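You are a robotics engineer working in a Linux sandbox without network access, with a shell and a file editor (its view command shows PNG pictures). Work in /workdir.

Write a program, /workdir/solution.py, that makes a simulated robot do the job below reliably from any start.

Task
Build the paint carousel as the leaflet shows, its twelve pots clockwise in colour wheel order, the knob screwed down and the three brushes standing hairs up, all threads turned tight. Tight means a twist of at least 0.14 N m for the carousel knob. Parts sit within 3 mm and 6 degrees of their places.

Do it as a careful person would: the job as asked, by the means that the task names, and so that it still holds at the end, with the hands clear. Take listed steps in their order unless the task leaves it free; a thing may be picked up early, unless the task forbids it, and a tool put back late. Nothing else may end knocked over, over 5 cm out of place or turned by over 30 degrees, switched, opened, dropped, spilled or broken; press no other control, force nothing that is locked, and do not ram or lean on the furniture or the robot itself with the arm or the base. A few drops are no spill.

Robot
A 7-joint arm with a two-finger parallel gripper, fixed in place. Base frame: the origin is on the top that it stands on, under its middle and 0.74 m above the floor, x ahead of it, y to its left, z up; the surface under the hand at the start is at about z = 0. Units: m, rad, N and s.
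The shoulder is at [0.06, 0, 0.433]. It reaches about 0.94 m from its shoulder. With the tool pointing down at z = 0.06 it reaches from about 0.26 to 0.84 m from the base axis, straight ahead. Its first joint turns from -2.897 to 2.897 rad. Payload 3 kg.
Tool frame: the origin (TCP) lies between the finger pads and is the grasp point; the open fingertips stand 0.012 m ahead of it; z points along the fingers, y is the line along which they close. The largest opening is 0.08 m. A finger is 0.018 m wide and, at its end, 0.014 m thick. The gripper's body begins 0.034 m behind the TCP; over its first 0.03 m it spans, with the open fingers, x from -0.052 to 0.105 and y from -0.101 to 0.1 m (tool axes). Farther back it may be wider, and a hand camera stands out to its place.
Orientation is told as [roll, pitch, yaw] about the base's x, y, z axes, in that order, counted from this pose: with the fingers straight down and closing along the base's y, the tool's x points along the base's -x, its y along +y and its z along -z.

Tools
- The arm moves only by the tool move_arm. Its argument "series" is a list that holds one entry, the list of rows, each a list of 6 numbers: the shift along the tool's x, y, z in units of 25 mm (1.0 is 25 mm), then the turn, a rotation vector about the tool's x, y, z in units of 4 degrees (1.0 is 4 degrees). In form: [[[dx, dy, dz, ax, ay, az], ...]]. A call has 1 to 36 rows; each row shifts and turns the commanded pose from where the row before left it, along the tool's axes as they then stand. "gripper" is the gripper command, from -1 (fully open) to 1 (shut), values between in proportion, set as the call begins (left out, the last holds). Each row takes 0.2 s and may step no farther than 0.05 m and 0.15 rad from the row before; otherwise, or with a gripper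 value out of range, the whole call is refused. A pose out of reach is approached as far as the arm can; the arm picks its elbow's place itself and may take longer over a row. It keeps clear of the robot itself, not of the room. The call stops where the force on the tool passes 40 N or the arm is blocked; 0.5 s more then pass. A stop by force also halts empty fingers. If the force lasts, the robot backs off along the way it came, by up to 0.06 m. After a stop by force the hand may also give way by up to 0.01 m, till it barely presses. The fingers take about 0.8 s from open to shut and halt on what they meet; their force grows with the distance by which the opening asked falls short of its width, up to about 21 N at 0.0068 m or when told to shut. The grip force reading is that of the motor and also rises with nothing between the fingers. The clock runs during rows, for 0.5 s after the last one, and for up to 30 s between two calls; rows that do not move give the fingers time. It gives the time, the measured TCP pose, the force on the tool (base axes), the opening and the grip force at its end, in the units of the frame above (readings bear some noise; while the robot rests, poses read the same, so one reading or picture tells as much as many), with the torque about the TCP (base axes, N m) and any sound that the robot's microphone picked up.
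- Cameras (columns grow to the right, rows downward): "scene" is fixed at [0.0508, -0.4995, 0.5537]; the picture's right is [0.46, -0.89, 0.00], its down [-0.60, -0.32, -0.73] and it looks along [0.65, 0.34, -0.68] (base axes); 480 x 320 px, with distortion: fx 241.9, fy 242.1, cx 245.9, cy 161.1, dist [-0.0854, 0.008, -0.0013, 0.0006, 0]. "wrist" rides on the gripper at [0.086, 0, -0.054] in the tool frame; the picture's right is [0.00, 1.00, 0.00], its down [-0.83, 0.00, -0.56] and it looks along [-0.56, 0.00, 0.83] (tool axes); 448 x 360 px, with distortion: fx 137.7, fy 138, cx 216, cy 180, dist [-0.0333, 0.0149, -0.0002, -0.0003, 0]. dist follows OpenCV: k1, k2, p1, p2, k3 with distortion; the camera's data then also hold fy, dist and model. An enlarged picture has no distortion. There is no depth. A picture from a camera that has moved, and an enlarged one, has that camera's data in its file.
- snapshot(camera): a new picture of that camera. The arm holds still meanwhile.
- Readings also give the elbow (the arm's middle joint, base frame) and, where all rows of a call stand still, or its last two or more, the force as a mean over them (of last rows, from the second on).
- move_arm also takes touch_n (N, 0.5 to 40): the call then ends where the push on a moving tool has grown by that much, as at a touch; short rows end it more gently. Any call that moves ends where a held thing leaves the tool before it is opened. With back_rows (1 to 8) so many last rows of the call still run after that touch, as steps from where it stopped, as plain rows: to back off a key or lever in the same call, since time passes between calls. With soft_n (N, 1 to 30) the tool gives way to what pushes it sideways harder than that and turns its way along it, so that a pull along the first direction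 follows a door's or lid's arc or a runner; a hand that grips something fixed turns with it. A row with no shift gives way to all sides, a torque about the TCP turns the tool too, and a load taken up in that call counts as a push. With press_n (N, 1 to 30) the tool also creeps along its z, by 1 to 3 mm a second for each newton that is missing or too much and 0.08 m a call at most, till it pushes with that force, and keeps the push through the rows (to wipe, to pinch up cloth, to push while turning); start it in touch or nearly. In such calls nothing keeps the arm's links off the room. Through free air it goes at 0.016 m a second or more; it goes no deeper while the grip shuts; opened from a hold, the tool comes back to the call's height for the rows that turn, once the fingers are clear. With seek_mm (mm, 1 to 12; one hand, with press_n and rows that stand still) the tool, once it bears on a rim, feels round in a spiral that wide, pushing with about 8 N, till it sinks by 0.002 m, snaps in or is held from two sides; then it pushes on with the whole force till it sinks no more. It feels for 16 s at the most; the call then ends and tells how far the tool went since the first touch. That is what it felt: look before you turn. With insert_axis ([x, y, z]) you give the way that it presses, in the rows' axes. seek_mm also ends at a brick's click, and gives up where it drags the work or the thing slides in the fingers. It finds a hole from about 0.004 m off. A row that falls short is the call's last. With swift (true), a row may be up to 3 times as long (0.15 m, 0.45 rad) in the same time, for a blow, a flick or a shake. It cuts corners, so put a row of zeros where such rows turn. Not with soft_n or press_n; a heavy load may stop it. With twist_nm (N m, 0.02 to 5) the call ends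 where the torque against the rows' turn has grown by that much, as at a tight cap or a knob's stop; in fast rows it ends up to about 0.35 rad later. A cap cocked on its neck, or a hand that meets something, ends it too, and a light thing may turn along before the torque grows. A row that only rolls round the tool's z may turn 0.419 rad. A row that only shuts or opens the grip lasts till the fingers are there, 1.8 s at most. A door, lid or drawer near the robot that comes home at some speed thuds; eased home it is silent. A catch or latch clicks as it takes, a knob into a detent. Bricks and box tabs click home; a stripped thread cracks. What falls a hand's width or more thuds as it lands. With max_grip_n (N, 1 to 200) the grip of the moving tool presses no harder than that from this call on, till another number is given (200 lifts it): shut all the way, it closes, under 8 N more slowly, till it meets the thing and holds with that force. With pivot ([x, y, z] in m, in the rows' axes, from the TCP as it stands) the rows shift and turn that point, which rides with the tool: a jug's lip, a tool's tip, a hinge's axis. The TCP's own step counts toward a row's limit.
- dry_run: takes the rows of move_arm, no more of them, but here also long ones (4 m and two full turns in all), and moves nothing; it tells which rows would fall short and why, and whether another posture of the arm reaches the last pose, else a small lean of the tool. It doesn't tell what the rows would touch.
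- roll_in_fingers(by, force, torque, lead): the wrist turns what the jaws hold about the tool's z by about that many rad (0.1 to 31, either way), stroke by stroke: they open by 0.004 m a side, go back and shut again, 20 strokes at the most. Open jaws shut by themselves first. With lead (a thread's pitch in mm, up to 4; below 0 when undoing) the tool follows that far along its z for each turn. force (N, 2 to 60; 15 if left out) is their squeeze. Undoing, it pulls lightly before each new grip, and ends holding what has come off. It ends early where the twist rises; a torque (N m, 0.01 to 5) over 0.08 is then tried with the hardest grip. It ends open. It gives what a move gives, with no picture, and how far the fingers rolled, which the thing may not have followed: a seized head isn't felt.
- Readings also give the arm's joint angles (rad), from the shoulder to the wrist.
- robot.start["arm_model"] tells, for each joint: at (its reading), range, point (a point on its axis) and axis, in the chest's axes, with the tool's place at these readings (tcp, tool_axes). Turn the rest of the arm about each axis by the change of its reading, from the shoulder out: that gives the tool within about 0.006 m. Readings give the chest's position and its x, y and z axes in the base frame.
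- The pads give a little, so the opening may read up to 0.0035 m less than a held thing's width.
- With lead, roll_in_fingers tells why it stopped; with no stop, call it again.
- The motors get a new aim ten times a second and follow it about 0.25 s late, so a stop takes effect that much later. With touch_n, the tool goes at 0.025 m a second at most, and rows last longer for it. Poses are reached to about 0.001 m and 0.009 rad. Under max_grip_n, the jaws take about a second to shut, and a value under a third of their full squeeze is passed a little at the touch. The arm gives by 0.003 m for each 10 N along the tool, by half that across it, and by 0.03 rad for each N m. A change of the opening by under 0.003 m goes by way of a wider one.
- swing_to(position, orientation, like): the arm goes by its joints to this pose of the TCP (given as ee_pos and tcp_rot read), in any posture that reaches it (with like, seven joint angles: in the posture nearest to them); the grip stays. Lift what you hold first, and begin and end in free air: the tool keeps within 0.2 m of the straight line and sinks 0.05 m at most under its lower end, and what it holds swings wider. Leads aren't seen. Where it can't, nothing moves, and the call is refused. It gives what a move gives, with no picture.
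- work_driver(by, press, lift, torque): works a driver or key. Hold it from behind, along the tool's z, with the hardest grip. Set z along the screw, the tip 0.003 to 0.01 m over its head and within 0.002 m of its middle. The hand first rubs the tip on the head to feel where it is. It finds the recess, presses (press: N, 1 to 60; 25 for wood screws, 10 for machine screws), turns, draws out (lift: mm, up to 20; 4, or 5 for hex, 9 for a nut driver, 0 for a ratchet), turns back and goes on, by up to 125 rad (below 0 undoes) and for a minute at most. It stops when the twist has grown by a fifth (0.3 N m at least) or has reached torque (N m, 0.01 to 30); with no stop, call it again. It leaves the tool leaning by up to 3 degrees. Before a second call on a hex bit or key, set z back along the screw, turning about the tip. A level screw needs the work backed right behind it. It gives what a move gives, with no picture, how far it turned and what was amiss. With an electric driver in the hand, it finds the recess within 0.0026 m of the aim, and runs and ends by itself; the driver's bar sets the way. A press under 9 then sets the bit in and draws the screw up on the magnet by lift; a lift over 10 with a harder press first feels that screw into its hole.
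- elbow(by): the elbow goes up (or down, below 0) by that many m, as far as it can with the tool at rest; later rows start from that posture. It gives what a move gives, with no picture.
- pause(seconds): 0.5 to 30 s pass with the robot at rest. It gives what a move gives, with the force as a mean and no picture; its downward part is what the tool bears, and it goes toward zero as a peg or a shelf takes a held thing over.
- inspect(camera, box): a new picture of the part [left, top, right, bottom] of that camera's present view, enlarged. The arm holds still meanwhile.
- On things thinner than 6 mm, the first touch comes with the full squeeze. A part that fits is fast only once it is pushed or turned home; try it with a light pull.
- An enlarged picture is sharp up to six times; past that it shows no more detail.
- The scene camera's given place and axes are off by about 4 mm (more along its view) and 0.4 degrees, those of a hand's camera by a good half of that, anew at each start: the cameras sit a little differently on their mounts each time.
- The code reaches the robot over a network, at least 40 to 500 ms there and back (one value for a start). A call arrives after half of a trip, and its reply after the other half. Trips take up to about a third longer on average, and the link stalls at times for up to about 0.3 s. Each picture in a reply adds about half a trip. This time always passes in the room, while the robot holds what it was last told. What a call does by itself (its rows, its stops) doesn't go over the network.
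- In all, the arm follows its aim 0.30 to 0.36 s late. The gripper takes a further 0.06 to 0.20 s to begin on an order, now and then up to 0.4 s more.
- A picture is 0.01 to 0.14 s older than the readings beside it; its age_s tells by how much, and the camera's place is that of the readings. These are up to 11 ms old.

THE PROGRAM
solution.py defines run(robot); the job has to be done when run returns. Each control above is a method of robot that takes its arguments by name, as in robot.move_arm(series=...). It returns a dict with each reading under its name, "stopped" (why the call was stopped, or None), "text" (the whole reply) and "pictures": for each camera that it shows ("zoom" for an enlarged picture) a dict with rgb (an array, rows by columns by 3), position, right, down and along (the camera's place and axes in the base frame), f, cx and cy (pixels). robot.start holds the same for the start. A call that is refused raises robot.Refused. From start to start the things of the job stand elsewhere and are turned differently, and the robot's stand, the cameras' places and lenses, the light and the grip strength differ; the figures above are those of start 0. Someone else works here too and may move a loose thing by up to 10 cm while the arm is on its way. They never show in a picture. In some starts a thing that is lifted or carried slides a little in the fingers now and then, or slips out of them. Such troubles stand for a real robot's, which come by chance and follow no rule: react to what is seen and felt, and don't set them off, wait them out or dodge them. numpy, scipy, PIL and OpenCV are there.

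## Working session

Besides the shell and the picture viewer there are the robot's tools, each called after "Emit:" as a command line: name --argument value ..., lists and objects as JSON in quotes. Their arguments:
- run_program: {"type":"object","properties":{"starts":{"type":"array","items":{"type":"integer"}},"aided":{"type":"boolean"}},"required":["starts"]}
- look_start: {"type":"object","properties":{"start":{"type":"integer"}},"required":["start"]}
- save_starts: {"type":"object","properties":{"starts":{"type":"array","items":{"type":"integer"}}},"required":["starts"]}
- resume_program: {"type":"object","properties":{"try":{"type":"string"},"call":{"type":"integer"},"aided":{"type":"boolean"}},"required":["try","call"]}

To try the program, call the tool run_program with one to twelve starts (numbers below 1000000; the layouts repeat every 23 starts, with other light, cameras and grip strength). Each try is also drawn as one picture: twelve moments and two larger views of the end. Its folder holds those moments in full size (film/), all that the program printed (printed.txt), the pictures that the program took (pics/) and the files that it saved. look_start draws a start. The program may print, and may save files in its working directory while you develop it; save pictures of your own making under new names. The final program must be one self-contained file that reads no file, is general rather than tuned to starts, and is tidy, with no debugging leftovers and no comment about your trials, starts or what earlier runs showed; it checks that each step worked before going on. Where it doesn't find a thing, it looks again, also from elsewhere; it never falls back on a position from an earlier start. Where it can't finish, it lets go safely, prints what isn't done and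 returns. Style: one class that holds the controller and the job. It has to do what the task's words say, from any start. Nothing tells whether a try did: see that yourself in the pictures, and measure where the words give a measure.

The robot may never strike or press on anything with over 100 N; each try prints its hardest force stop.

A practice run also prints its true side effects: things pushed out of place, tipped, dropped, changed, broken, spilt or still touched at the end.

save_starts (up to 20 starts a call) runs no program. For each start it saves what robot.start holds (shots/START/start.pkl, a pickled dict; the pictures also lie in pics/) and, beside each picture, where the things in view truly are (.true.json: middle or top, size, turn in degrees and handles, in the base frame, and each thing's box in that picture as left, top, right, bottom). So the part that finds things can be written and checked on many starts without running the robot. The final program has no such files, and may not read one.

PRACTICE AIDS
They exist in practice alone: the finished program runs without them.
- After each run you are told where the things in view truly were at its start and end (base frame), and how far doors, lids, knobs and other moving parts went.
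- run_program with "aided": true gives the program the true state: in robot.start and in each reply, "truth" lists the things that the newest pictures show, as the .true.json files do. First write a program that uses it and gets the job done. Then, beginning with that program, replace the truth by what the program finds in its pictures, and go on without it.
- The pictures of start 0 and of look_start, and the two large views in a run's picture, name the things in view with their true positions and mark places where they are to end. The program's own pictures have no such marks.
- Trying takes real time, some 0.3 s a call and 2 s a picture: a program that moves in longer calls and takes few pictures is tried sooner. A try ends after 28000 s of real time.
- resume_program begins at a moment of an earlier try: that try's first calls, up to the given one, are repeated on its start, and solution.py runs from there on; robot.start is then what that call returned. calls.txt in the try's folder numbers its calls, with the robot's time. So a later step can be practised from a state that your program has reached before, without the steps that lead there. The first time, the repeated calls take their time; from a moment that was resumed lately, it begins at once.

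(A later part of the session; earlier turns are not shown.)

```bash
cd /workdir; cat src/50_move.py
```

```text
    # ------------------------------------------------------------ moving

    def read(self, reading):
        """Takes in the robot's reply; notices when the held part has left the hand."""
        self.reading = reading
        self.tcp, self.joints = np.array(reading["ee_pos"]), np.array(reading["joint angles"])
        self.axes = Rotation.from_euler("xyz", reading["tcp_rot"]).as_matrix() @ TOOL_DOWN
        about = bearing(self.tcp) - self.joints[4] - self.joints[6]
        yaw = about + wrap(np.arctan2(-self.axes[0, 1], self.axes[1, 1]) - about)
        self.pose = np.r_[self.tcp, yaw, np.arctan2(self.axes[2, 0], -self.axes[2, 2])]
        self.opening = reading["gripper_width"]
        if self.held and self.opening < max(self.held.shape.grip[0], .005):
            part, self.held = self.held, None
            part.state, part.xy, part.z, part.tilt = "lost", self.tcp[:2], 0., 0.
            raise RuntimeError(f"the {part.name} slipped out of the fingers")
        return reading

    def follow(self, poses, **options):
        """Runs the tool through the poses; False if it was stopped."""
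        poses = np.vstack([self.line(start, end, .045) for start, end in zip([self.pose, *poses], poses)])
        for first in range(0, len(poses), 35):
            rows, place, axes = [], self.tcp, self.axes
            for pose in poses[first:first + 35]:
                goal = tool_axes(pose[3], pose[4])
                turn = Rotation.from_matrix(axes.T @ goal).as_rotvec(degrees=True)
                rows.append([float(n) for n in (*((pose[:3] - place) @ axes / .025), *(turn / 4))])
                place, axes = pose[:3], goal
            if self.read(self.robot.move_arm(series=[rows + [[0.] * 6]], **options))["stopped"]:
                return False
            if np.linalg.norm(self.tcp - place) > .012:
                return False
        return True

    @staticmethod
    def line(start, end, step=.025):
        """Poses on the straight way from start (left out) to end."""
        count = max(np.linalg.norm(end[:3] - start[:3]) / step, np.linalg.norm(end[3:] - start[3:]) / .12, 1)
        return np.linspace(start, end, int(np.ceil(count)) + 1)[1:]

    @staticmethod
    def arc(start, end, step=.025, bulge=0.):
        """Poses on a way that curves round the arm's base, bulging outward by so much."""
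        polar = [np.r_[np.linalg.norm(pose[:2] - WAIST), bearing(pose), pose[2:]] for pose in (start, end)]
        change = polar[1] - polar[0]
        length = np.linalg.norm([abs(change[0]) + 3 * abs(bulge), change[1] * max(polar[0][0], polar[1][0]),
                                 change[2]])
        count = int(np.ceil(max(length / step, np.linalg.norm(change[3:]) / .11, 1)))
        way = np.linspace(*polar, count + 1)[1:]
        way[:, 0] += bulge * np.sin(np.linspace(0, np.pi, count + 1)[1:])
        return np.c_[WAIST + way[:, :1] * heading(way[:, 1]), way[:, 2:]]

    def go(self, pose):
        if not self.follow(self.line(self.pose, pose)):
            raise RuntimeError("the arm was held up")

    def feel(self, pose, step=.005, force=4.):
        """Moves slowly and stops at a touch; False if there was one."""
        return self.follow(self.line(self.pose, pose, step), touch_n=force)

    def settle(self, pose):
        """Takes out the arm's small errors at a pose."""
        for _ in range(2):
            if np.linalg.norm(self.tcp - pose[:3]) > .0008:
                self.follow(self.line(self.pose, pose))

    def seek(self):
        """Presses the held part down and feels round till it sinks."""
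        self.read(self.robot.move_arm(series=[[[0.] * 6] * 3], press_n=7, seek_mm=3,
                                      insert_axis=(-self.axes[2]).tolist()))

    def set_jaws(self, opening):
        """Opens the jaws to a width; 0 shuts them hard."""
        command = float(np.clip(1 - 2 * opening / JAW_SPAN, -1, 1))
        self.read(self.robot.move_arm(series=[[[0.] * 6] * 3], gripper=command))

    def swing(self, pose, joints):
        """Goes to a pose in the given posture, by the joints, if that way is clear."""
        way = np.linspace(self.joints, joints, 16)
        tcp, tool, _, _ = self.forward(way)
        if self.hand_gaps(tcp, tool, self.opening, self.load()).min() < .02 or self.arm_gaps(way).min() < .01:
            return False
        turn = Rotation.from_matrix(tool_axes(pose[3], pose[4]) @ TOOL_DOWN).as_euler("xyz")
        try:
            reading = self.robot.swing_to(position=pose[:3].tolist(), orientation=turn.tolist(),
                                          like=joints.tolist())
        except self.robot.Refused:
            return False
        self.read(self.robot.pause(seconds=.5))
        return not reading["stopped"]

    def within_reach(self, poses):
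        """As inverse, after shifting the poses that it misses toward the middle of the arm's range."""
        def solve(poses):
            joints, reached = self.inverse(poses)
            return joints, reached & (self.arm_gaps(joints)[:, :len(STAND_COLUMNS)].min(1) > .01)

        poses = poses.copy()
        joints, reached = solve(poses)
        step = .012 * heading(bearing(poses)) * np.sign(.55 - np.linalg.norm(poses[:, :2] - WAIST, axis=1))[:, None]
        for count in range(1, 12):
            missed = np.flatnonzero(~reached)
            if len(missed):
                shifted = poses[missed] + np.c_[count * step[missed], np.zeros((len(missed), 3))]
                postures, better = solve(shifted)
                poses[missed[better]], joints[missed[better]], reached[missed] = shifted[better], postures[better], better
        return poses, joints, reached

    def plan_travel(self, goal):
        """The lowest safe way to a pose: the legs up, across and down, and the posture after the second."""
        load, start = self.load(), self.pose
        local = np.vstack([HAND, finger_points(self.opening)] + ([] if load is None else [load]))
        hang = max(-(local @ tool_axes(0., pose[4]).T)[:, 2].min() for pose in (start, goal))
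        far = np.linalg.norm(goal[:2] - start[:2]) > .02 or np.abs(goal[3:] - start[3:]).max() > .1
        levels = np.arange(.075 + hang if far else min(start[2], goal[2]), .56, .025)

        def roomy(gaps, margin):
            return np.all(gaps >= np.minimum(gaps[[0, -1]].min(0) - .002, margin))

        for margin, bulge in ((.025, 0), (.025, -.06), (.025, .06), (.02, -.15), (.008, 0)):
            for level in levels:
                ends = [np.r_[pose[:2], max(level, pose[2]), pose[3:]] for pose in (start, goal)]
                legs = [self.line(start, ends[0]), self.arc(*ends, bulge=bulge), self.line(ends[1], goal)]
                across = slice(len(legs[0]) - 1, -len(legs[2]))
                if not roomy(self.pose_gaps(np.vstack(legs)[across], self.opening, load), margin):
                    continue
                way, joints, reached = self.within_reach(np.vstack(legs))
                if not reached[across.start + 3 if margin < .01 else 0:].all():
                    continue
                gaps = np.c_[self.pose_gaps(way, self.opening, load), self.arm_gaps(joints)]
                between = np.vstack([start] + [self.line(*pair, .02) for pair in zip([start, *way], [*way, goal])])
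                if (gaps[across][-1].min() > MIN_GAP and roomy(gaps[across], margin) and roomy(gaps, margin / 3)
                        and roomy(self.pose_gaps(between, self.opening, load), margin / 4)):
                    return np.split(way, [across.start + 1, across.stop]), joints[across][-1]
        raise RuntimeError("there is no clear way for the arm")

    def travel(self, goal):
        """Goes up, across and down to a pose."""
        (up, across, down), posture = self.plan_travel(goal)
        if up[-1, 2] > self.tcp[2] + .002 and not self.follow(up):
            raise RuntimeError("the arm was held up")
        arrived = self.follow(across)
        if self.reading["stopped"] and np.linalg.norm(self.reading["ft_force"]) > 10:
            raise RuntimeError("the arm met something on its way")
        arrived &= np.abs(self.pose[3:] - goal[3:]).max() < .04
        if not arrived or np.abs(self.joints - posture).max() > .45:
            if not self.swing(across[-1], posture) and not arrived:
                raise RuntimeError("the arm cannot get there")
        if np.linalg.norm(self.tcp - goal[:3]) > .002 and not self.follow(down):
            raise RuntimeError("the arm was held up")

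    def look_down(self, xy, height, lean=.35, back=0., turn=None):
        """Puts the camera over a place, or back from it, at this height or as near to that as is safe."""
        side = bearing(xy)
        turns = np.arange(-1.75, 3.4, .25)
        wish = self.pose[3] - bearing(self.pose) if turn is None else turn
        yaws = side + turns[np.argsort(np.abs(turns - wish))][:None if turn is None else 5]
        inward = heading(side) * np.sign(.55 - np.linalg.norm(xy - WAIST))
        options = sorted(((rise, shift) for rise in np.arange(0, .55 - height, .04) for shift in (0, .04, .08, .12)),
                         key=lambda option: option[0] + 2 * option[1])
        for rise, shift in options:
            camera = np.c_[xy + shift * inward - back * heading(yaws), height + rise + 0 * yaws]
            poses = np.c_[camera - tool_axes(yaws, lean) @ CAMERA, yaws, lean + 0 * yaws]
            ahead = np.arctan2(np.sum((xy - camera[:, :2]) * heading(yaws), 1), min(height - .04, .15) + rise)
            poses = poses[(ahead + lean < .8) & (self.pose_gaps(poses, self.opening, self.load()).min(1) > .025)]
            if len(poses):
                joints, reached = self.inverse(poses)
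                poses = poses[reached & (joints[:, 5] > .1) & (self.arm_gaps(joints).min(1) > .025)]
            if len(poses):
                self.travel(poses[0])
                return
        raise RuntimeError("the camera cannot get a view from above")

    # ------------------------------------------------------------ planning grips

    def way_out(self, pose, opening, load, lift, skip):
        """Poses that lead from a pose up into free air: a lift, maybe a step aside, then up."""
        local = np.vstack([HAND, finger_points(opening)] + ([] if load is None else [load]))
        clear = max(.068 - (local @ tool_axes(0., pose[4]).T)[:, 2].min(), pose[2] + lift + .03)
        asides = [np.zeros(2)] + [distance * heading(pose[3] + k * np.pi / 4)
                                  for distance in (.02, .045, .08, .12) for k in (4, 0, 3, 5, 1, 7, 2, 6)]
        best = None
        for aside in asides:
            for rise in (lift, lift + .02)[:1 + aside.any()]:
                corners = [pose + np.r_[0, 0, rise, 0, 0], pose + np.r_[aside, rise, 0, 0],
                           np.r_[pose[:2] + aside, clear, pose[3:]]]
                above = np.r_[corners[2][:2], max(clear, .26), pose[3:]]
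                way = np.vstack([corners[:1], self.line(corners[0], corners[1], .012),
                                 self.line(corners[1], above, .018)])
                gap = self.pose_gaps(way, opening, load, skip).min()
                if gap > MIN_GAP and (best is None or gap > best[0] + .002):
                    best = gap, corners if aside.any() else corners[2:]
            if best and best[0] > min(.008, self.pose_gaps(pose[None], opening, None, skip).min() - .002):
                break

    def wriggle_out(self, start, opening, load, skip):
        """As way_out, for the tightest places: searches in small shifts and turns, the roomiest first."""
        unit = np.array([.005, .005, .005, .035, .035])
        moves = np.mgrid[-1:2, -1:2, :2, -1:2, -1:2].reshape(5, -1).T
        moves = moves[np.abs(moves).sum(1) <= 2]
        ways, front = {(0,) * 5: [start]}, [(0., (0,) * 5)]
        for _ in range(70):
            parents = [front.pop()[1] for _ in front[:4]]
            children = {child: parent for parent in parents for child in map(tuple, parent + moves)
                        if child not in ways}
            if not children:
                break
            cells = list(children)
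            poses = start + unit * cells
            gaps = self.pose_gaps(poses, opening, load, skip).min(1)
            joints, reached = self.inverse(poses)
            gaps = np.minimum(gaps, self.arm_gaps(joints).min(1)) * reached
            scores = np.minimum(gaps, .02) + .15 * np.linalg.norm(poses[:, :3] - start[:3], axis=1)
            ways.update({cell: ways[children[cell]] + [pose] for cell, pose in zip(cells, poses)})
            front = sorted(front + [(scores[k], cells[k]) for k in np.flatnonzero(gaps > MIN_GAP)])
            best = np.argmax(scores * (gaps > .012))
            if gaps[best] > .012 and self.leads_up([poses[best]], opening, load, skip):
                return ways[cells[best]]
        return None

    def grips(self, part, hold, xy, z, step=.087):
        """The clear poses in which the hand can hold a part at a place, as (cost, pose), best first."""
        side = bearing(xy)
        turns = np.arange(-1.85, 3.5, step) if hold.yaw is None else .8 + wrap(hold.yaw - side - .8)
        poses = grip_poses(part.shape, hold, xy, z, side + turns)
        gaps = self.pose_gaps(poses, self.jaw_opening(part) + 2 * abs(hold.sweep), skip=[part.name])
        poses, gaps = poses[gaps.min(1) > MIN_GAP], gaps[gaps.min(1) > MIN_GAP]
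        if not len(poses) or abs(poses[0, 4]) > 1.65:
            return []
        joints, reached = self.inverse(poses)
        gaps = np.c_[gaps, self.arm_gaps(joints).min(1)]
        slack = np.minimum(joints - self.model["range"][:, 0], self.model["range"][:, 1] - joints).min(1)
        costs = ((np.maximum(.018 - gaps, 0) / .01)**2).sum(1) + np.maximum(.35 - slack, 0) * 3
        costs += .05 * np.abs(poses[:, 3] - side - self.pose[3] + bearing(self.pose)) + .1 * np.abs(joints[:, 4])
        return [(costs[k], poses[k]) for k in np.argsort(costs) if reached[k] and gaps[k].min() > MIN_GAP]

    def plan_reach(self, part, hold, xy, z):
        """The best way for the hand to take a part from a place, or to leave it there; None if there is none."""
        form, skip = part.shape, [part.name]
        opening, load = self.jaw_opening(part) + 2 * abs(hold.sweep), self.load_points(part, hold)
        on_post = z > .02 and np.linalg.norm(xy - self.foot.xy) < .025
        lift = POST.top + .012 - z if on_post else max(form.free, .02 * (z > .02))
        for cost, pose in self.grips(part, hold, xy, z)[:12]:
            clear = max(lift, (load @ tool_axes(0., pose[4]).T)[:, 2].max() + .017)
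            full = self.way_out(pose, 2 * form.grip[0], load, lift, skip)
            empty = full and self.way_out(pose, opening, None, clear, skip)
            if (empty and self.leads_up(full, 2 * form.grip[0], load, skip)
                    and self.leads_up(empty, opening, None, skip)):
                return Record(pose=pose, opening=opening, full=full, empty=empty, hold=hold, xy=xy, z=z, cost=cost)
        return None

    def leads_up(self, corners, opening, load, skip):
        """Whether the arm can follow a way out, and go on from its end to a travelling height."""
        onward = self.line(corners[-1], np.r_[corners[-1][:2], max(corners[-1][2], .27), corners[-1][3:]])
        way, joints, reached = self.within_reach(np.vstack([*corners, onward]))
        return (reached.all() and np.allclose(way[:len(corners)], corners) and self.arm_gaps(joints).min() > MIN_GAP
                and self.pose_gaps(way[len(corners):], opening, load, skip).min() > MIN_GAP)

    @staticmethod
    def jaw_opening(part):
        return 2 * part.shape.grip[0] + (.012 if part.kind == "pot" else .016)

    def holds(self, part, leans):
        """The grips on a part as it stands or lies, best first, high enough for the fingertips."""
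        form, floor = part.shape, part.z * (part.z > .02)
        options = [(lean, 0., None, 0.) for lean in leans]
        if part.tilt:
            options = [(lean, sign * part.tilt, None if part.tilt == np.pi else part.facing + np.pi * (sign < 0), 0.)
                       for sign in (1, -1) for lean in (.85, .72, .45, .25, 0, -.25, -.45, -.55)]
            options.sort(key=lambda option: abs(option[0] - option[1]) + (part.kind == "brush" and option[1] < 0))
        elif part.z == 0 and form.radius < .02:
            spare = (JAW_SPAN - self.jaw_opening(part)) / 2
            options += [(lean, 0., None, sweep) for lean in leans for sweep in (spare, -spare)]
        for lean, tilt, yaw, sweep in options:
            turn, shift = stance(form, np.zeros(2), part.z, tilt)
            point = np.array([0, 0, form.grip[1] if np.cos(tilt) > -.5 else form.height - form.grip[1]])
            height = (shift + turn @ point)[2] - floor
            thin = height < .008
            tip = .012 * np.cos(lean) + .0095 * abs(np.sin(lean)) + (.0008 if thin else .0025)
            rise = max(tip - height, .004 * (abs(tilt) == np.pi / 2))
            if sweep and abs(lean) > .4:
                rise = max(rise, form.height - form.grip[1] + .002)
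            hold = Record(offset=point + rise * turn[2], lean=lean - tilt, tilt=tilt, yaw=yaw, sweep=sweep)
            x, _, z = self.load_points(part, hold).T
            meets_palm = ((z < -.0335) & (x > -.054) & (x < .0205)).any()
            if not meets_palm and (not thin or abs(lean) < (.5 if tilt else .1)):
                yield hold

    def plan_drop(self, part, hold, xy, z, tilt=0.):
        """The way to leave a part at a place, let go as low as the hand can take it; or None."""
        hold = changed(hold, tilt=tilt, yaw=None, sweep=0.)
        tips = (finger_points(0) @ tool_axes(0., hold.lean + tilt).T)[:, 2].min()
        lowest = max(z, .001 - tips - grip_poses(part.shape, hold, xy, 0, 0)[0, 2])
        highest = POST.shoulder - .008 if z > .02 and part.kind in SEATS else .01 * (z == 0)
        for height in np.arange(lowest, max(highest, lowest + .001), .004):
            plan = self.plan_reach(part, hold, xy, height)
            if plan:
                plan.cost += (height - z) * (60 if z else 300)
                return plan
        return None

    def plan_rest(self, part, hold, spots):
        """The way to leave a part at one of these spots: standing if it can be done, else lying."""
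        tilts = (np.pi / 2, -np.pi / 2)
        tilts = tilts + (1.2, -1.2) if part.kind == "brush" else (0., .2, -.2, .35, -.35) + tilts
        for tilt in tilts:
            for xy in spots:
                plan = self.plan_drop(part, hold, xy, 0, tilt)
                if plan:
                    plan.cost += 6 * abs(tilt)
                    return plan
        return None

    def plan_move(self, part, leans, plan_leaving):
        """The way to take a part with the grip that also suits its leaving; or None."""
        best = None
        for rank, hold in enumerate(self.holds(part, leans)):
            handicap = 6 + .03 * rank if hold.sweep else .4 * rank
            if best and best[0] < handicap:
                break
            take = self.plan_reach(part, hold, part.xy, part.z)
            leave = take and (best is None or take.cost + handicap < best[0]) and plan_leaving(hold)
            if leave and (best is None or take.cost + leave.cost + handicap < best[0]):
                best = take.cost + leave.cost + handicap, take

    def plan_tight(self, part, plan_leaving):
        """As plan_move, for a part so hemmed in that the hand has to wriggle in and out."""
        form = part.shape
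        grips = [(cost + bool(hold.sweep), pose, hold) for hold in self.holds(part, np.arange(-.6, 1.21, .05))
                 for cost, pose in self.grips(part, hold, part.xy, part.z, .044)[:1]]
        for cost, pose, hold in sorted(grips, key=lambda grip: grip[0])[:10]:
            opening = self.jaw_opening(part) + 2 * abs(hold.sweep)
            empty = self.wriggle_out(pose, opening, None, [])
            full = empty and self.wriggle_out(pose + [0, 0, form.free if part.z else .003, 0, 0], 2 * form.grip[0],
                                              self.load_points(part, hold), [part.name])
            if full and plan_leaving(hold):
                return Record(pose=pose, opening=opening, full=full, empty=empty, hold=hold, cost=cost)
        return None

    def free_spots(self, part, near):
        """Places on the table with room for a part and the hand, best first."""
        grid = np.stack(np.meshgrid(*[np.arange(a, b, .02) for a, b in zip(*self.bounds)]), -1).reshape(-1, 2)
        radius, reach = max(part.shape.radius, part.shape.height / 2), np.linalg.norm(grid - WAIST, axis=1)
        grid = grid[self.open_ground(grid) & self.on_table(grid, radius + .06) & (reach > .3) & (reach < .72)
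                    & (np.linalg.norm(grid - self.foot.xy, axis=1) > .21 + radius)]
        column = np.stack([np.c_[grid, np.full(len(grid), z)] for z in (.012, .08)], 1)
        room = self.gaps(column, radius + .06, [part.name]).min(1) + .06
        cost = np.linalg.norm(grid - near, axis=1) - 6 * room
        spots = []
        for xy in grid[np.argsort(cost)][:150]:
            if all(np.linalg.norm(xy - other) > .06 for other in spots):
                spots.append(xy)
        return spots[:6]
```

```bash
cd /workdir; cat src/60_job.py; cat dev/tail.py; cat dev/off.py; cat dev/build.sh
```

```text
    # ------------------------------------------------------------ handling parts

    def take(self, part, plan_taking):
        """Picks a part up in the way that plan_taking gives; False if there is none."""
        form = part.shape
        for attempt in range(5):
            plan = plan_taking()
            if plan is None:
                return False
            self.set_jaws(plan.opening)
            self.travel(plan.empty[-1])
            if attempt < 2 and self.follow_moves():
                continue
            facing = part.facing
            self.measure_part(part)
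            yaw = plan.pose[3] + (plan.hold.yaw is not None) * wrap(part.facing - facing)
            pose = grip_poses(form, plan.hold, part.xy, part.z, yaw)[0]
            way_in = np.array([pose, *(plan.empty + (pose - plan.pose))])
            if self.pose_gaps(way_in, plan.opening, skip=[part.name]).min() > .002:
                break
        else:
            raise RuntimeError(f"the {part.name} does not keep still")
        if np.linalg.norm(self.pose - plan.empty[-1]) > .03:
            self.travel(way_in[-1])
        self.settle(way_in[-1])
        self.go_in(way_in)
        self.settle(pose)
        self.grip(part)
        turn, origin = stance(form, part.xy, part.z, plan.hold.tilt, self.pose[3])
        self.hold = changed(plan.hold, offset=(self.tcp - origin) @ turn * [1, 0, 1],
                            lean=self.pose[4] - plan.hold.tilt, sweep=0., outline=None)
        self.held, part.state, part.handled = part, "held", True
        self.way_back = list(plan.full + (pose - plan.pose))
        if part.kind != "brush":
            self.learn_hold(True)
        lift = min(form.free, plan.full[0][2] - plan.pose[2])
        self.follow(self.line(self.pose, pose + [0, 0, lift, 0, 0], .006))
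        self.back_out()
        return True

    def grip(self, part):
        """Shuts the jaws hard, and makes sure by their opening that they have the part."""
        self.set_jaws(0)
        if abs(self.opening + .0007 - 2 * part.shape.grip[0]) > .003:
            part.state = "lost"
            self.set_jaws(self.jaw_opening(part))
            raise RuntimeError(f"the jaws missed the {part.name}")

    def go_in(self, corners):
        """Feels its way through these corners, from the last to the first, and notes them for the way back."""
        self.way_back = [corners[-1]]
        for corner in corners[-2::-1]:
            if not self.feel(corner, .01) and np.linalg.norm(self.tcp - corner[:3]) > .002:
                raise RuntimeError("the hand touched something on its way in")
            self.way_back.insert(0, corner)

    def back_out(self):
        """Leaves a tight place by the corners that were noted on the way in."""
        while self.way_back:
            if self.way_back[0][2] > self.tcp[2] - .003:
                self.go(self.way_back[0])
            self.way_back.pop(0)

    def pose_for(self, xy, z, yaw):
        """The pose that has the held part's lowest point at this place."""
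        return grip_poses(self.held.shape, self.hold, xy, z, yaw)[0]

    def underside(self):
        return self.tcp[2] - self.pose_for(self.tcp[:2], 0, 0)[2]

    def bring(self, plan_leaving):
        """Carries the held part over the place where it is to be left; returns the plan for that."""
        for _ in range(4):
            plan = plan_leaving(self.hold)
            if plan is None:
                raise RuntimeError(f"the hand cannot leave the {self.held.name} as it now holds it")
            self.travel(plan.full[-1])
            if not self.measure_hold():
                break
        self.hold.tilt = plan.hold.tilt
        self.go_in(plan.full)
        return plan

    def insert(self, plan, rim, depth):
        """Lowers the held part past a rim that may catch it."""
        firm, yaw = self.held.kind in SEATS, plan.pose[3]
        for attempt in range(6):
            aim = plan.xy + .0012 * (attempt > 1 and not firm) * heading(yaw + attempt * 2.1)
            for z in (rim + .012, rim + .005):
                if not self.feel(self.pose_for(aim, z, yaw)) and self.underside() > rim + .014:
                    raise RuntimeError(f"something is in the way of the {self.held.name}")
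            if self.measure_hold():
                continue
            self.feel(self.pose_for(aim, rim - depth - .001, yaw), .002)
            if self.underside() > rim - depth + .0012 and not self.measure_hold() and firm:
                self.seek()
            if self.underside() < rim - depth + .0012:
                return
        raise RuntimeError(f"the {self.held.name} does not go in")

    def lower(self, z, seated):
        """Lowers the held part straight down to a height; if it is to be seated there, till it bears."""
        def step_to(height):
            return self.pose + np.r_[.00015 * np.array(self.reading["ft_force"][:2]), height - self.underside(), 0, 0]

        on_post, stalls = self.held.kind in SEATS and z > .02, 0
        for _ in range(14):
            before = self.underside()
            if before < z + .005 or self.feel(step_to(z + .004 * seated), force=6. + 3 * stalls * on_post):
                break
            if on_post and abs(self.underside() - POST.shoulder) < .005:
                self.seek()
            elif self.underside() > before - .003:
                stalls += 1
                if stalls > 1 + 2 * on_post:
                    break
        if self.underside() > z + .007:
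            self.measure_hold()
        if self.underside() > z + .007:
            raise RuntimeError(f"the {self.held.name} is held up on its way down")
        for _ in range(3 * seated):
            before = self.underside()
            self.feel(step_to(z - .002), .0015, 3.)
            if not z + .0008 < self.underside() < before - .0005:
                break

    def release(self, plan, z, state):
        """Lets the held part go where it is, and leaves it."""
        part, self.held = self.held, None
        part.xy, part.z, part.tilt, part.state = plan.xy, z, 0., state
        shift = np.r_[self.tcp[:2] - plan.pose[:2], 0, self.pose[3:] - plan.pose[3:]]
        self.way_back = [corner + shift for corner in plan.empty]
        self.set_jaws(self.jaw_opening(part))
        self.follow(self.line(self.pose, self.pose + [0, 0, .012 * (len(plan.empty) == 1), 0, 0], .006))
        self.back_out()

    def put_down(self, spots):
        """Leaves the held part on the table at the first of these spots that the hand can use."""
        part = self.held
        plan = self.bring(lambda hold: self.plan_rest(part, hold, spots))
        self.lower(plan.z, plan.z < .001)
        self.release(plan, 0., "loose")
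        if abs(plan.hold.tilt) > 1 or not self.sits(part, part.xy, 0., .008):
            part.state = "lost"

    def move_aside(self, part):
        """Carries a part to an open place on the table, and sets it upright as far as the hand can."""
        def plan_leaving(hold):
            return self.plan_rest(part, hold, spots[:3])

        spots = self.free_spots(part, part.xy)
        if not self.take(part, lambda: self.plan_move(part, UPRIGHT, plan_leaving)
                         or self.plan_tight(part, plan_leaving)):
            part.state = "lost"
            raise RuntimeError(f"the hand cannot get at the {part.name}")
        self.put_down(spots)

    # ------------------------------------------------------------ the job

    def make_room(self):
        """Moves away the parts that the turntable would land on, cover or hem in."""
        def in_the_way(part):
            away = np.linalg.norm(part.xy - self.foot.xy)
            if not .14 + part.shape.face[0] < away < .25:
                return away < .25
            self.reserved = [(*self.foot.xy, .128, SEATS["turntable"], .08)]
            plan = self.plan_move(part, UPRIGHT, lambda hold: Record(cost=0))
            self.reserved = []
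            return plan is None or plan.cost > 5

        for _ in range(8):
            self.measure_post()
            crowding = [part for part in self.parts.values()
                        if part.state == "loose" and part.kind not in ("turntable", "brush") and in_the_way(part)]
            if not crowding:
                return
            self.move_aside(max(crowding, key=lambda part: part.shape.face[1]))
        raise RuntimeError("there is no room for the turntable")

    def plan_turn(self, turn, lift):
        """The pot by which the hand can draw the turntable round by this angle, and the hand's poses; or None."""
        turns = np.linspace(0, turn, 12)
        mounted = [pot for pot in self.pots if pot.state == "mounted"]
        for pot in sorted(mounted, key=lambda pot: pot.xy @ self.leaflet.back):
            hold, opening = next(self.holds(pot, [0.])), self.jaw_opening(pot)
            places = self.foot.xy + [turn_z(angle)[:2, :2] @ (pot.xy - self.foot.xy) for angle in turns]
            for _, pose in self.grips(pot, hold, pot.xy, pot.z)[:8]:
                way = grip_poses(pot.shape, hold, places, pot.z, pose[3] + turns)
                joints, reached = self.inverse(way)
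                gap = min(self.pose_gaps(way, opening, skip=WHEEL).min(), self.arm_gaps(joints).min())
                if (reached.all() and gap > .008
                        and all(self.leads_up([end + lift], opening, None, WHEEL) for end in way[[0, -1]])):
                    return pot, way
        return None

    def free_pocket(self, pot):
        """Turns the turntable if a pot's pocket is hemmed in between its neighbours and the leaflet."""
        xy, lift = self.pockets[list(WHEEL).index(pot.name)], np.array([0, 0, .05, 0, 0])
        aside = np.arctan2((xy - self.foot.xy) @ self.leaflet.along, (xy - self.foot.xy) @ self.leaflet.back)
        plan = self.plan_drop(pot, next(self.holds(changed(pot, tilt=0.), [0.])), xy, POCKETS.floor)
        hemmed_in = abs(aside) < .65 and (plan is None or plan.cost > 4)
        turning = hemmed_in and self.plan_turn(np.copysign(.9, aside) - aside, lift)
        if turning:
            other, way = turning
            self.set_jaws(self.jaw_opening(other))
            self.travel(way[0] + lift)
            self.settle(way[0] + lift)
            self.go_in([way[0], way[0] + lift])
            self.grip(other)
            self.follow(way[1:], touch_n=8.)
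            self.way_back = [self.pose + lift]
            self.set_jaws(self.jaw_opening(other))
            self.back_out()
            self.measure_post()
            self.read_wheel()

    def hardest_hole(self, brush):
        """The empty hole of the block that would be hardest to fill once the others are."""
        def cost(xy):
            self.reserved = [(*other, .006, BRUSH_HOLES.floor, BRUSH_HOLES.floor + brush.shape.height)
                             for other in self.holes if other is not xy]
            plans = [self.plan_drop(brush, hold, xy, BRUSH_HOLES.floor) for hold in self.holds(brush, UPRIGHT[:5])]
            self.reserved = []
            return min((plan.cost + 3 * rank for rank, plan in enumerate(plans) if plan), default=np.inf)

        return max(self.holes, key=cost)

    def place_for(self, part):
        """Measures where a part belongs: xy, the height of its underside there, and the rim that it must pass."""
        if part.kind == "pot":
            if self.pockets is None:
                self.read_wheel()
            self.free_pocket(part)
            return self.pockets[list(WHEEL).index(part.name)], POCKETS.floor, POCKETS.rim
        if part.kind == "brush":
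            self.read_block()
            return self.hardest_hole(part), BRUSH_HOLES.floor, BRUSH_HOLES.rim
        if part.kind == "turntable":
            self.make_room()
        elif part.kind in ("washer", "sleeve"):
            self.measure_post()
        return self.foot.xy, SEATS[part.kind], POST.top

    def mount(self, part):
        """Puts a part in its place; one that stands or lies awkwardly is first set up in the open."""
        def plan_leaving(hold):
            return self.plan_drop(part, hold, xy, seat) if part.kind != "knob" or abs(hold.lean) < .06 else None

        xy, seat, rim = self.place_for(part)
        overturned = part.tilt > 1 and part.shape.printed
        if overturned or not self.take(part, lambda: self.plan_move(part, part.shape.leans, plan_leaving)):
            self.move_aside(part)
            return
        plan = self.bring(plan_leaving)
        self.insert(plan, rim, .003 if part.kind == "knob" else .0055)
        if part.kind == "knob":
            self.held, part.state, part.xy, part.z, part.tilt = None, "mounted", xy, seat, 0.
            self.screw_down(part)
            return
        self.lower(plan.z, plan.z < seat + .001)
        self.release(plan, seat, "mounted")
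        if part.kind == "pot":
            self.read_wheel()
        elif not self.sits(part, xy, seat):
            part.state = "lost"
        if part.state != "mounted":
            raise RuntimeError(f"the {part.name} does not sit in its place")

    def screw_down(self, knob):
        """Lets the knob settle on the post, runs it down its thread and turns it tight."""
        self.set_jaws(self.jaw_opening(knob))
        self.settle(np.r_[knob.xy, self.pose[2:]])
        for _ in range(6):
            height = self.tcp[2]
            reading = self.read(self.robot.roll_in_fingers(by=15, force=30, torque=.19, lead=POST.lead_mm))
            if reading["stopped"] or self.tcp[2] > height - .001:
                break
        self.tighten(knob)

    def tighten(self, knob):
        """Turns the knob on in small steps with the hardest grip, until the wrist feels that it is tight."""
        pose = np.r_[self.foot.xy, knob.z + knob.shape.grip[1] + .001, bearing(self.foot.xy) + .5, 0]
        self.set_jaws(self.jaw_opening(knob))
        self.back_out()
        self.way_back = [pose + [0, 0, .05, 0, 0]]
        self.travel(self.way_back[0])
        self.feel(pose)
        self.grip(knob)
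        twists = [0., 0.]
        while len(twists) < 30 and self.twist < POST.tight + .06:
            twists.append(self.read(self.robot.move_arm(series=[[[0, 0, 0, 0, 0, .4]]]))["ft_torque"][2])
            self.twist = max(self.twist, np.mean(twists[-3:]))
        self.set_jaws(self.jaw_opening(knob))
        self.back_out()
        if not self.sits(knob, knob.xy, knob.z):
            self.twist = 0.
            raise RuntimeError("the knob is not down on the block")

    def undone(self):
        """The parts whose steps are still to be done, in the leaflet's order."""
        return [part for part in self.parts.values()
                if part.state != "mounted" or part.kind == "knob" and self.twist < POST.tight + .01]

    def step(self, part):
        """Does the next thing that a part needs."""
        part.tries += 1
        if part.kind == "foot":
            self.get_bearings(part.tries)
        elif part.state == "lost":
            part.sought = True
            self.find(part)
            part.sought = False
        elif part.state == "loose":
            self.mount(part)
        else:
            self.tighten(part)

    def recover(self):
        """After a setback: backs out, frees the hand and measures the carousel afresh."""
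        self.back_out()
        if self.held:
            self.put_down(self.free_spots(self.held, self.tcp[:2]))
        if self.foot.state == "mounted":
            self.measure_post()
        if self.parts["turntable"].state == "mounted":
            self.read_wheel()

    def let_go(self):
        """Sets down whatever is still held right where it is, and lifts the hand clear."""
        part, self.held, self.way_back = self.held, None, []
        if part:
            self.feel(np.r_[self.tcp[:2], .015, self.pose[3:]])
            part.state, part.xy = "lost", self.tcp[:2]
            self.set_jaws(self.jaw_opening(part))
        self.feel(np.r_[self.tcp[:2], max(self.tcp[2], .33), self.pose[3:]], force=10.)

    def build(self):
        """Works through the leaflet, going back to any step that has come undone."""
        setbacks = 0
        while self.undone() and self.undone()[0].tries < MAX_TRIES and setbacks < MAX_TRIES:
            try:
                if setbacks > 2:
                    self.let_go()
                if setbacks:
                    self.recover()
                setbacks, undone = 0, self.undone()
                self.step(next((part for part in undone if part.state == "lost" and not part.sought), undone[0]))
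                if not self.undone():
                    self.read_wheel()
            except (RuntimeError, self.robot.Refused) as error:
                print(f"Setback: {error}")
                setbacks += 1
        self.let_go()
        names = ", ".join(part.name for part in self.undone())
        print(f"Not done: {names}." if names else f"The carousel is built; the knob took {self.twist:.2f} N m.")


def run(robot):
    CarouselBuilder(robot).build()


# ================================================================ DEV ONLY
import pickle, time, traceback, base64, sys, os, zlib
STATE = None
DEVOPT = {}
#STATE_HERE
np.set_printoptions(precision=4, suppress=True, linewidth=220)
LOG = open("log.txt", "w")
DEPTH = [0]


def log(*a):
    LOG.write("  " * DEPTH[0] + " ".join(str(x) for x in a) + "\n"); LOG.flush()


def short(x):
    if isinstance(x, Record):
        if hasattr(x, "name"): return x.name + ("" if not hasattr(x, "score") else "@%s z%.4f t%.2f f%.2f s%.2f" % (x.xy, x.z, x.tilt, x.facing, x.score))
        if hasattr(x, "rgb"): return "view"
        if hasattr(x, "pose"): return "plan(%s cost %.2f z %.3f tilt %.2f n%d/%d)" % (x.pose, x.cost, x.z, x.hold.tilt, len(x.full), len(x.empty))
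        if hasattr(x, "offset"): return "hold(%s %.3f)" % (x.offset, x.lean)
        return "rec"
    if callable(x): return "fn"
    if isinstance(x, (list, tuple)) and len(x) > 4: return "[%d]" % len(x)
    if isinstance(x, (list, tuple)): return "[" + ",".join(short(y) for y in x[:8]) + "]"
    if isinstance(x, dict): return "{" + ",".join(k + ":" + short(v) for k, v in x.items()) + "}"
    if isinstance(x, np.ndarray): return str(x) if x.size < 14 and x.dtype != object else "arr%s" % (x.shape,)
    if isinstance(x, (float, np.floating)): return "%.4f" % x
    return str(x)


class Spy:
    def __init__(self, robot):
        self._r, self.n, self.start, self.Refused, self.truth = robot, DEVOPT.get("call", 0), robot.start, robot.Refused, {}
        self.keep(robot.start)

    def keep(self, r):
        t = r.get("truth")
        if t:
            for th in (t["things"] if isinstance(t, dict) else t):
                self.truth[th["name"]] = (self.n, th)

    def __getattr__(self, name):
        f = getattr(self._r, name)

        def call(**k):
            self.n += 1
            r = f(**k)
            self.keep(r)
            a = {q: v for q, v in k.items() if q != "series"}
            if name == "inspect": log("#%d inspect" % self.n, a["box"])
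            else:
                log("#%d %s t=%.0f rows=%s" % (self.n, name, r["t"], len(k["series"][0]) if "series" in k else ""), short(a) if name != "swing_to" else "", r["ee_pos"], "F", r.get("mean force", r["ft_force"]), "T", r["ft_torque"], "w", r["gripper_width"], r["finger_force"],
                    "STOP " + r["stopped"][:60] if r["stopped"] else "", {q: v for q, v in r.items() if q not in ("t", "ee_pos", "tcp_rot", "ft_force", "mean force", "ft_torque", "gripper_width", "finger_force", "joint angles", "elbow", "chest position", "chest axes", "stopped", "text", "pictures", "truth") and "joints allow" not in q} or "",
                    *[l for l in r["text"].split("\n") if "sound" in l or "heard" in l])
            return r
        return call


NAMES = {"foot": "carousel foot", "washer": "bronze washer", "turntable": "pot turntable", "sleeve": "spacer sleeve", "block": "brush block", "knob": "carousel knob"}
QUIET = set("grips go_in hide_fixtures hide_brushes measure_brush sight_post holds leads_up standing undone outline_in slide_onto fit_part hide_others floors berths plan_rest free_spots back_out grip fit_turned search_hold within_reach plan_travel colour_share edge_score plan_drop sharpen set_post view_held forward inverse obstacles gaps hand_gaps pose_gaps arm_gaps load_points load make_view balance hide eye project chart on_table open_ground edges read follow line arc go feel settle set_jaws way_out plan_reach jaw_opening usual_hold pose_for underside loose hide_tall hide_part snap fit".split())


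def wrapm(name, f):
    def g(self, *a, **k):
        if name in ("step",):
            d = {q: v for q, v in self.__dict__.items() if q not in ("robot", "reading", "views")}
            pickle.dump(d, open("state_%04d.pkl" % self.robot.n, "wb"))
        log(">", name, *[short(x) + (" " + x.state if name == "step" else "") for x in a], *["%s=%s" % (q, short(v)) for q, v in k.items()])
        DEPTH[0] += 1; t = time.process_time()
        try:
            r = f(self, *a, **k)
        except Exception as e:
            DEPTH[0] -= 1
            log("! %s %r" % (name, e)); raise
        DEPTH[0] -= 1
        t = time.process_time() - t
        extra = ""
        if name in ("measure_hold", "learn_hold"): extra = short(self.hold)
        if name == "measure_post": extra = short(self.foot.xy)
        if name == "calibrate": extra = short(self.lens)
        if name == "read_wheel": extra = "p0 %s centre %s" % (self.pockets[0], self.pockets.mean(0))
        if name == "read_block": extra = short(self.holes)
        if name == "tighten": extra = "twist %.3f" % self.twist
        if name == "find_all": extra = "lost " + short([p.name for p in self.parts.values() if p.state == "lost"])
        part = a[1][0] if name == "locate" else self.foot if name == "measure_post" else self.held if name in ("measure_hold", "learn_hold") else None
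        if part is not None:
            th = self.robot.truth.get(NAMES.get(part.name, part.name + " paint pot"))
            if th:
                extra += " TRUE@%d %s" % (th[0], {q: v for q, v in th[1].items() if q not in ("name", "box")})
                if name in ("measure_hold", "learn_hold"):
                    extra += " EST %s" % (self.tcp - self.axes @ tool_axes(0., self.hold.lean).T @ (self.hold.offset - [0, 0, part.shape.solids[-1][2] / 2]))
        if part is not None and part.kind == "brush":
            extra += " TRUE " + str([(n, th["centre"], th["tilt"]) for k, (n, th) in self.robot.truth.items() if "brush" in k and "block" not in k and "rack" not in k and n > self.robot.n - 3])
        if r is not None or extra or t > 1.5: log("<", name, short(r) if r is not None else "", extra, "cpu %.1f" % t if t > 1.5 else "")
        return r
    return g


def devfit(self, views, outlines, place, guess, *a, **k):
    x, support = _fit(self, views, outlines, place, guess, *a, **k)
    who = sys._getframe(1).f_code.co_name
    log("fit", who, short(x), "support %.2f" % support)
    if len(views) == 1:
        turn, shift = place(x)
        im = np.clip(views[0].rgb, 0, 255).astype("uint8")
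        im[views[0].clear == 0] //= 2
        im = cv2.resize(im, None, fx=1.5, fy=1.5, interpolation=cv2.INTER_CUBIC)
        for p in (self.project(views[0], outlines[0][0] @ turn.T + shift) + .5) * 1.5 - .5:
            if np.abs(p).max() < 3000: cv2.circle(im, tuple(int(round(v * 16)) for v in p), 16, (255, 0, 255), -1, cv2.LINE_AA, 4)
        cv2.putText(im, "%.2f" % support, (4, 40), 0, .6, (255, 255, 0), 1)
        fn = "f%04d_%s.jpg" % (self.robot.n, who)
        if support >= BEST.get(fn, -1):
            BEST[fn] = support
            cv2.imwrite(fn, im[..., ::-1])
    return x, support


BEST = {}
_fit = CarouselBuilder.fit
CarouselBuilder.fit = devfit
for _n, _f in list(vars(CarouselBuilder).items()):
    if callable(_f) and not _n.startswith("_") and _n not in QUIET and not isinstance(_f, staticmethod):
        setattr(CarouselBuilder, _n, wrapm(_n, _f))


def run(robot):
    spy = Spy(robot)
    try:
        if STATE:
            c = CarouselBuilder.__new__(CarouselBuilder)
            c.__dict__.update(pickle.loads(zlib.decompress(base64.b64decode(STATE))))
            for p in c.parts.values(): p.shape = SHAPES[p.kind]
            c.robot = spy; c.read(spy.start)
        else:
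            c = CarouselBuilder(spy)
        DEVOPT.get("pre", lambda c: None)(c)
        c.build()
    except Exception:
        log(traceback.format_exc()); print(traceback.format_exc()[-120:])
    log("cpu total %.0f" % time.process_time())
import sys,glob,json,pickle,numpy as np,cv2
sys.path.insert(0,'/workdir/dev')
import sol
from sol import *
from m import mont
from types import SimpleNamespace as NS
np.set_printoptions(precision=4,suppress=True,linewidth=200)
def pic(f):
    j=json.load(open(f[:-4]+'.json')); j['rgb']=cv2.imread(f)[...,::-1].copy(); return j
def fresh(s):
    st=pickle.load(open(f'/workdir/shots/{s}/start.pkl','rb')); return sol.CarouselBuilder(NS(start=st))
def state(f):
    c=CarouselBuilder.__new__(CarouselBuilder); c.__dict__.update(pickle.load(open(f,'rb')))
    for p in c.parts.values(): p.shape=SHAPES[p.kind]
    return c
def zooms(run): return sorted(glob.glob(sorted(glob.glob(f'/workdir/runs/{run}*'),key=len)[0]+'/pics/*zoom.png'),key=lambda f:int(f.split('/')[-1].split('_')[0]))
import re
def shots(run):
    d=sorted(glob.glob(f'/workdir/runs/{run}*'),key=len)[0]
    return dict(zip([int(m) for m in re.findall(r'#(\d+) inspect',open(d+'/log.txt',errors='ignore').read())],zooms(run)))
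def state_at(run,n):
    d=sorted(glob.glob(f'/workdir/runs/{run}*'),key=len)[0]
    return state([f for f in sorted(glob.glob(d+'/state_[0-9]*.pkl')) if int(f[-8:-4])<=n][-1])
#!/bin/sh
# usage: build.sh [final | dev [state.pkl]]
cd /workdir
cat src/*.py > dev/sol.py
case "$1" in
final) cp dev/sol.py solution.py;;
dev) python - "$2" <<'PY'
import sys,base64,zlib,re
t=open('/workdir/dev/tail.py').read()
if sys.argv[1]:
    n=int(re.search(r'state_(\d+)',sys.argv[1]).group(1))
    t=t.replace('#STATE_HERE','STATE=%r\nDEVOPT["call"]=%d'%(base64.b64encode(zlib.compress(open(sys.argv[1],'rb').read())),n))
open('/workdir/solution.py','w').write(open('/workdir/dev/sol.py').read()+t+open('/workdir/dev/opt.py').read())
PY
;;
esac
```

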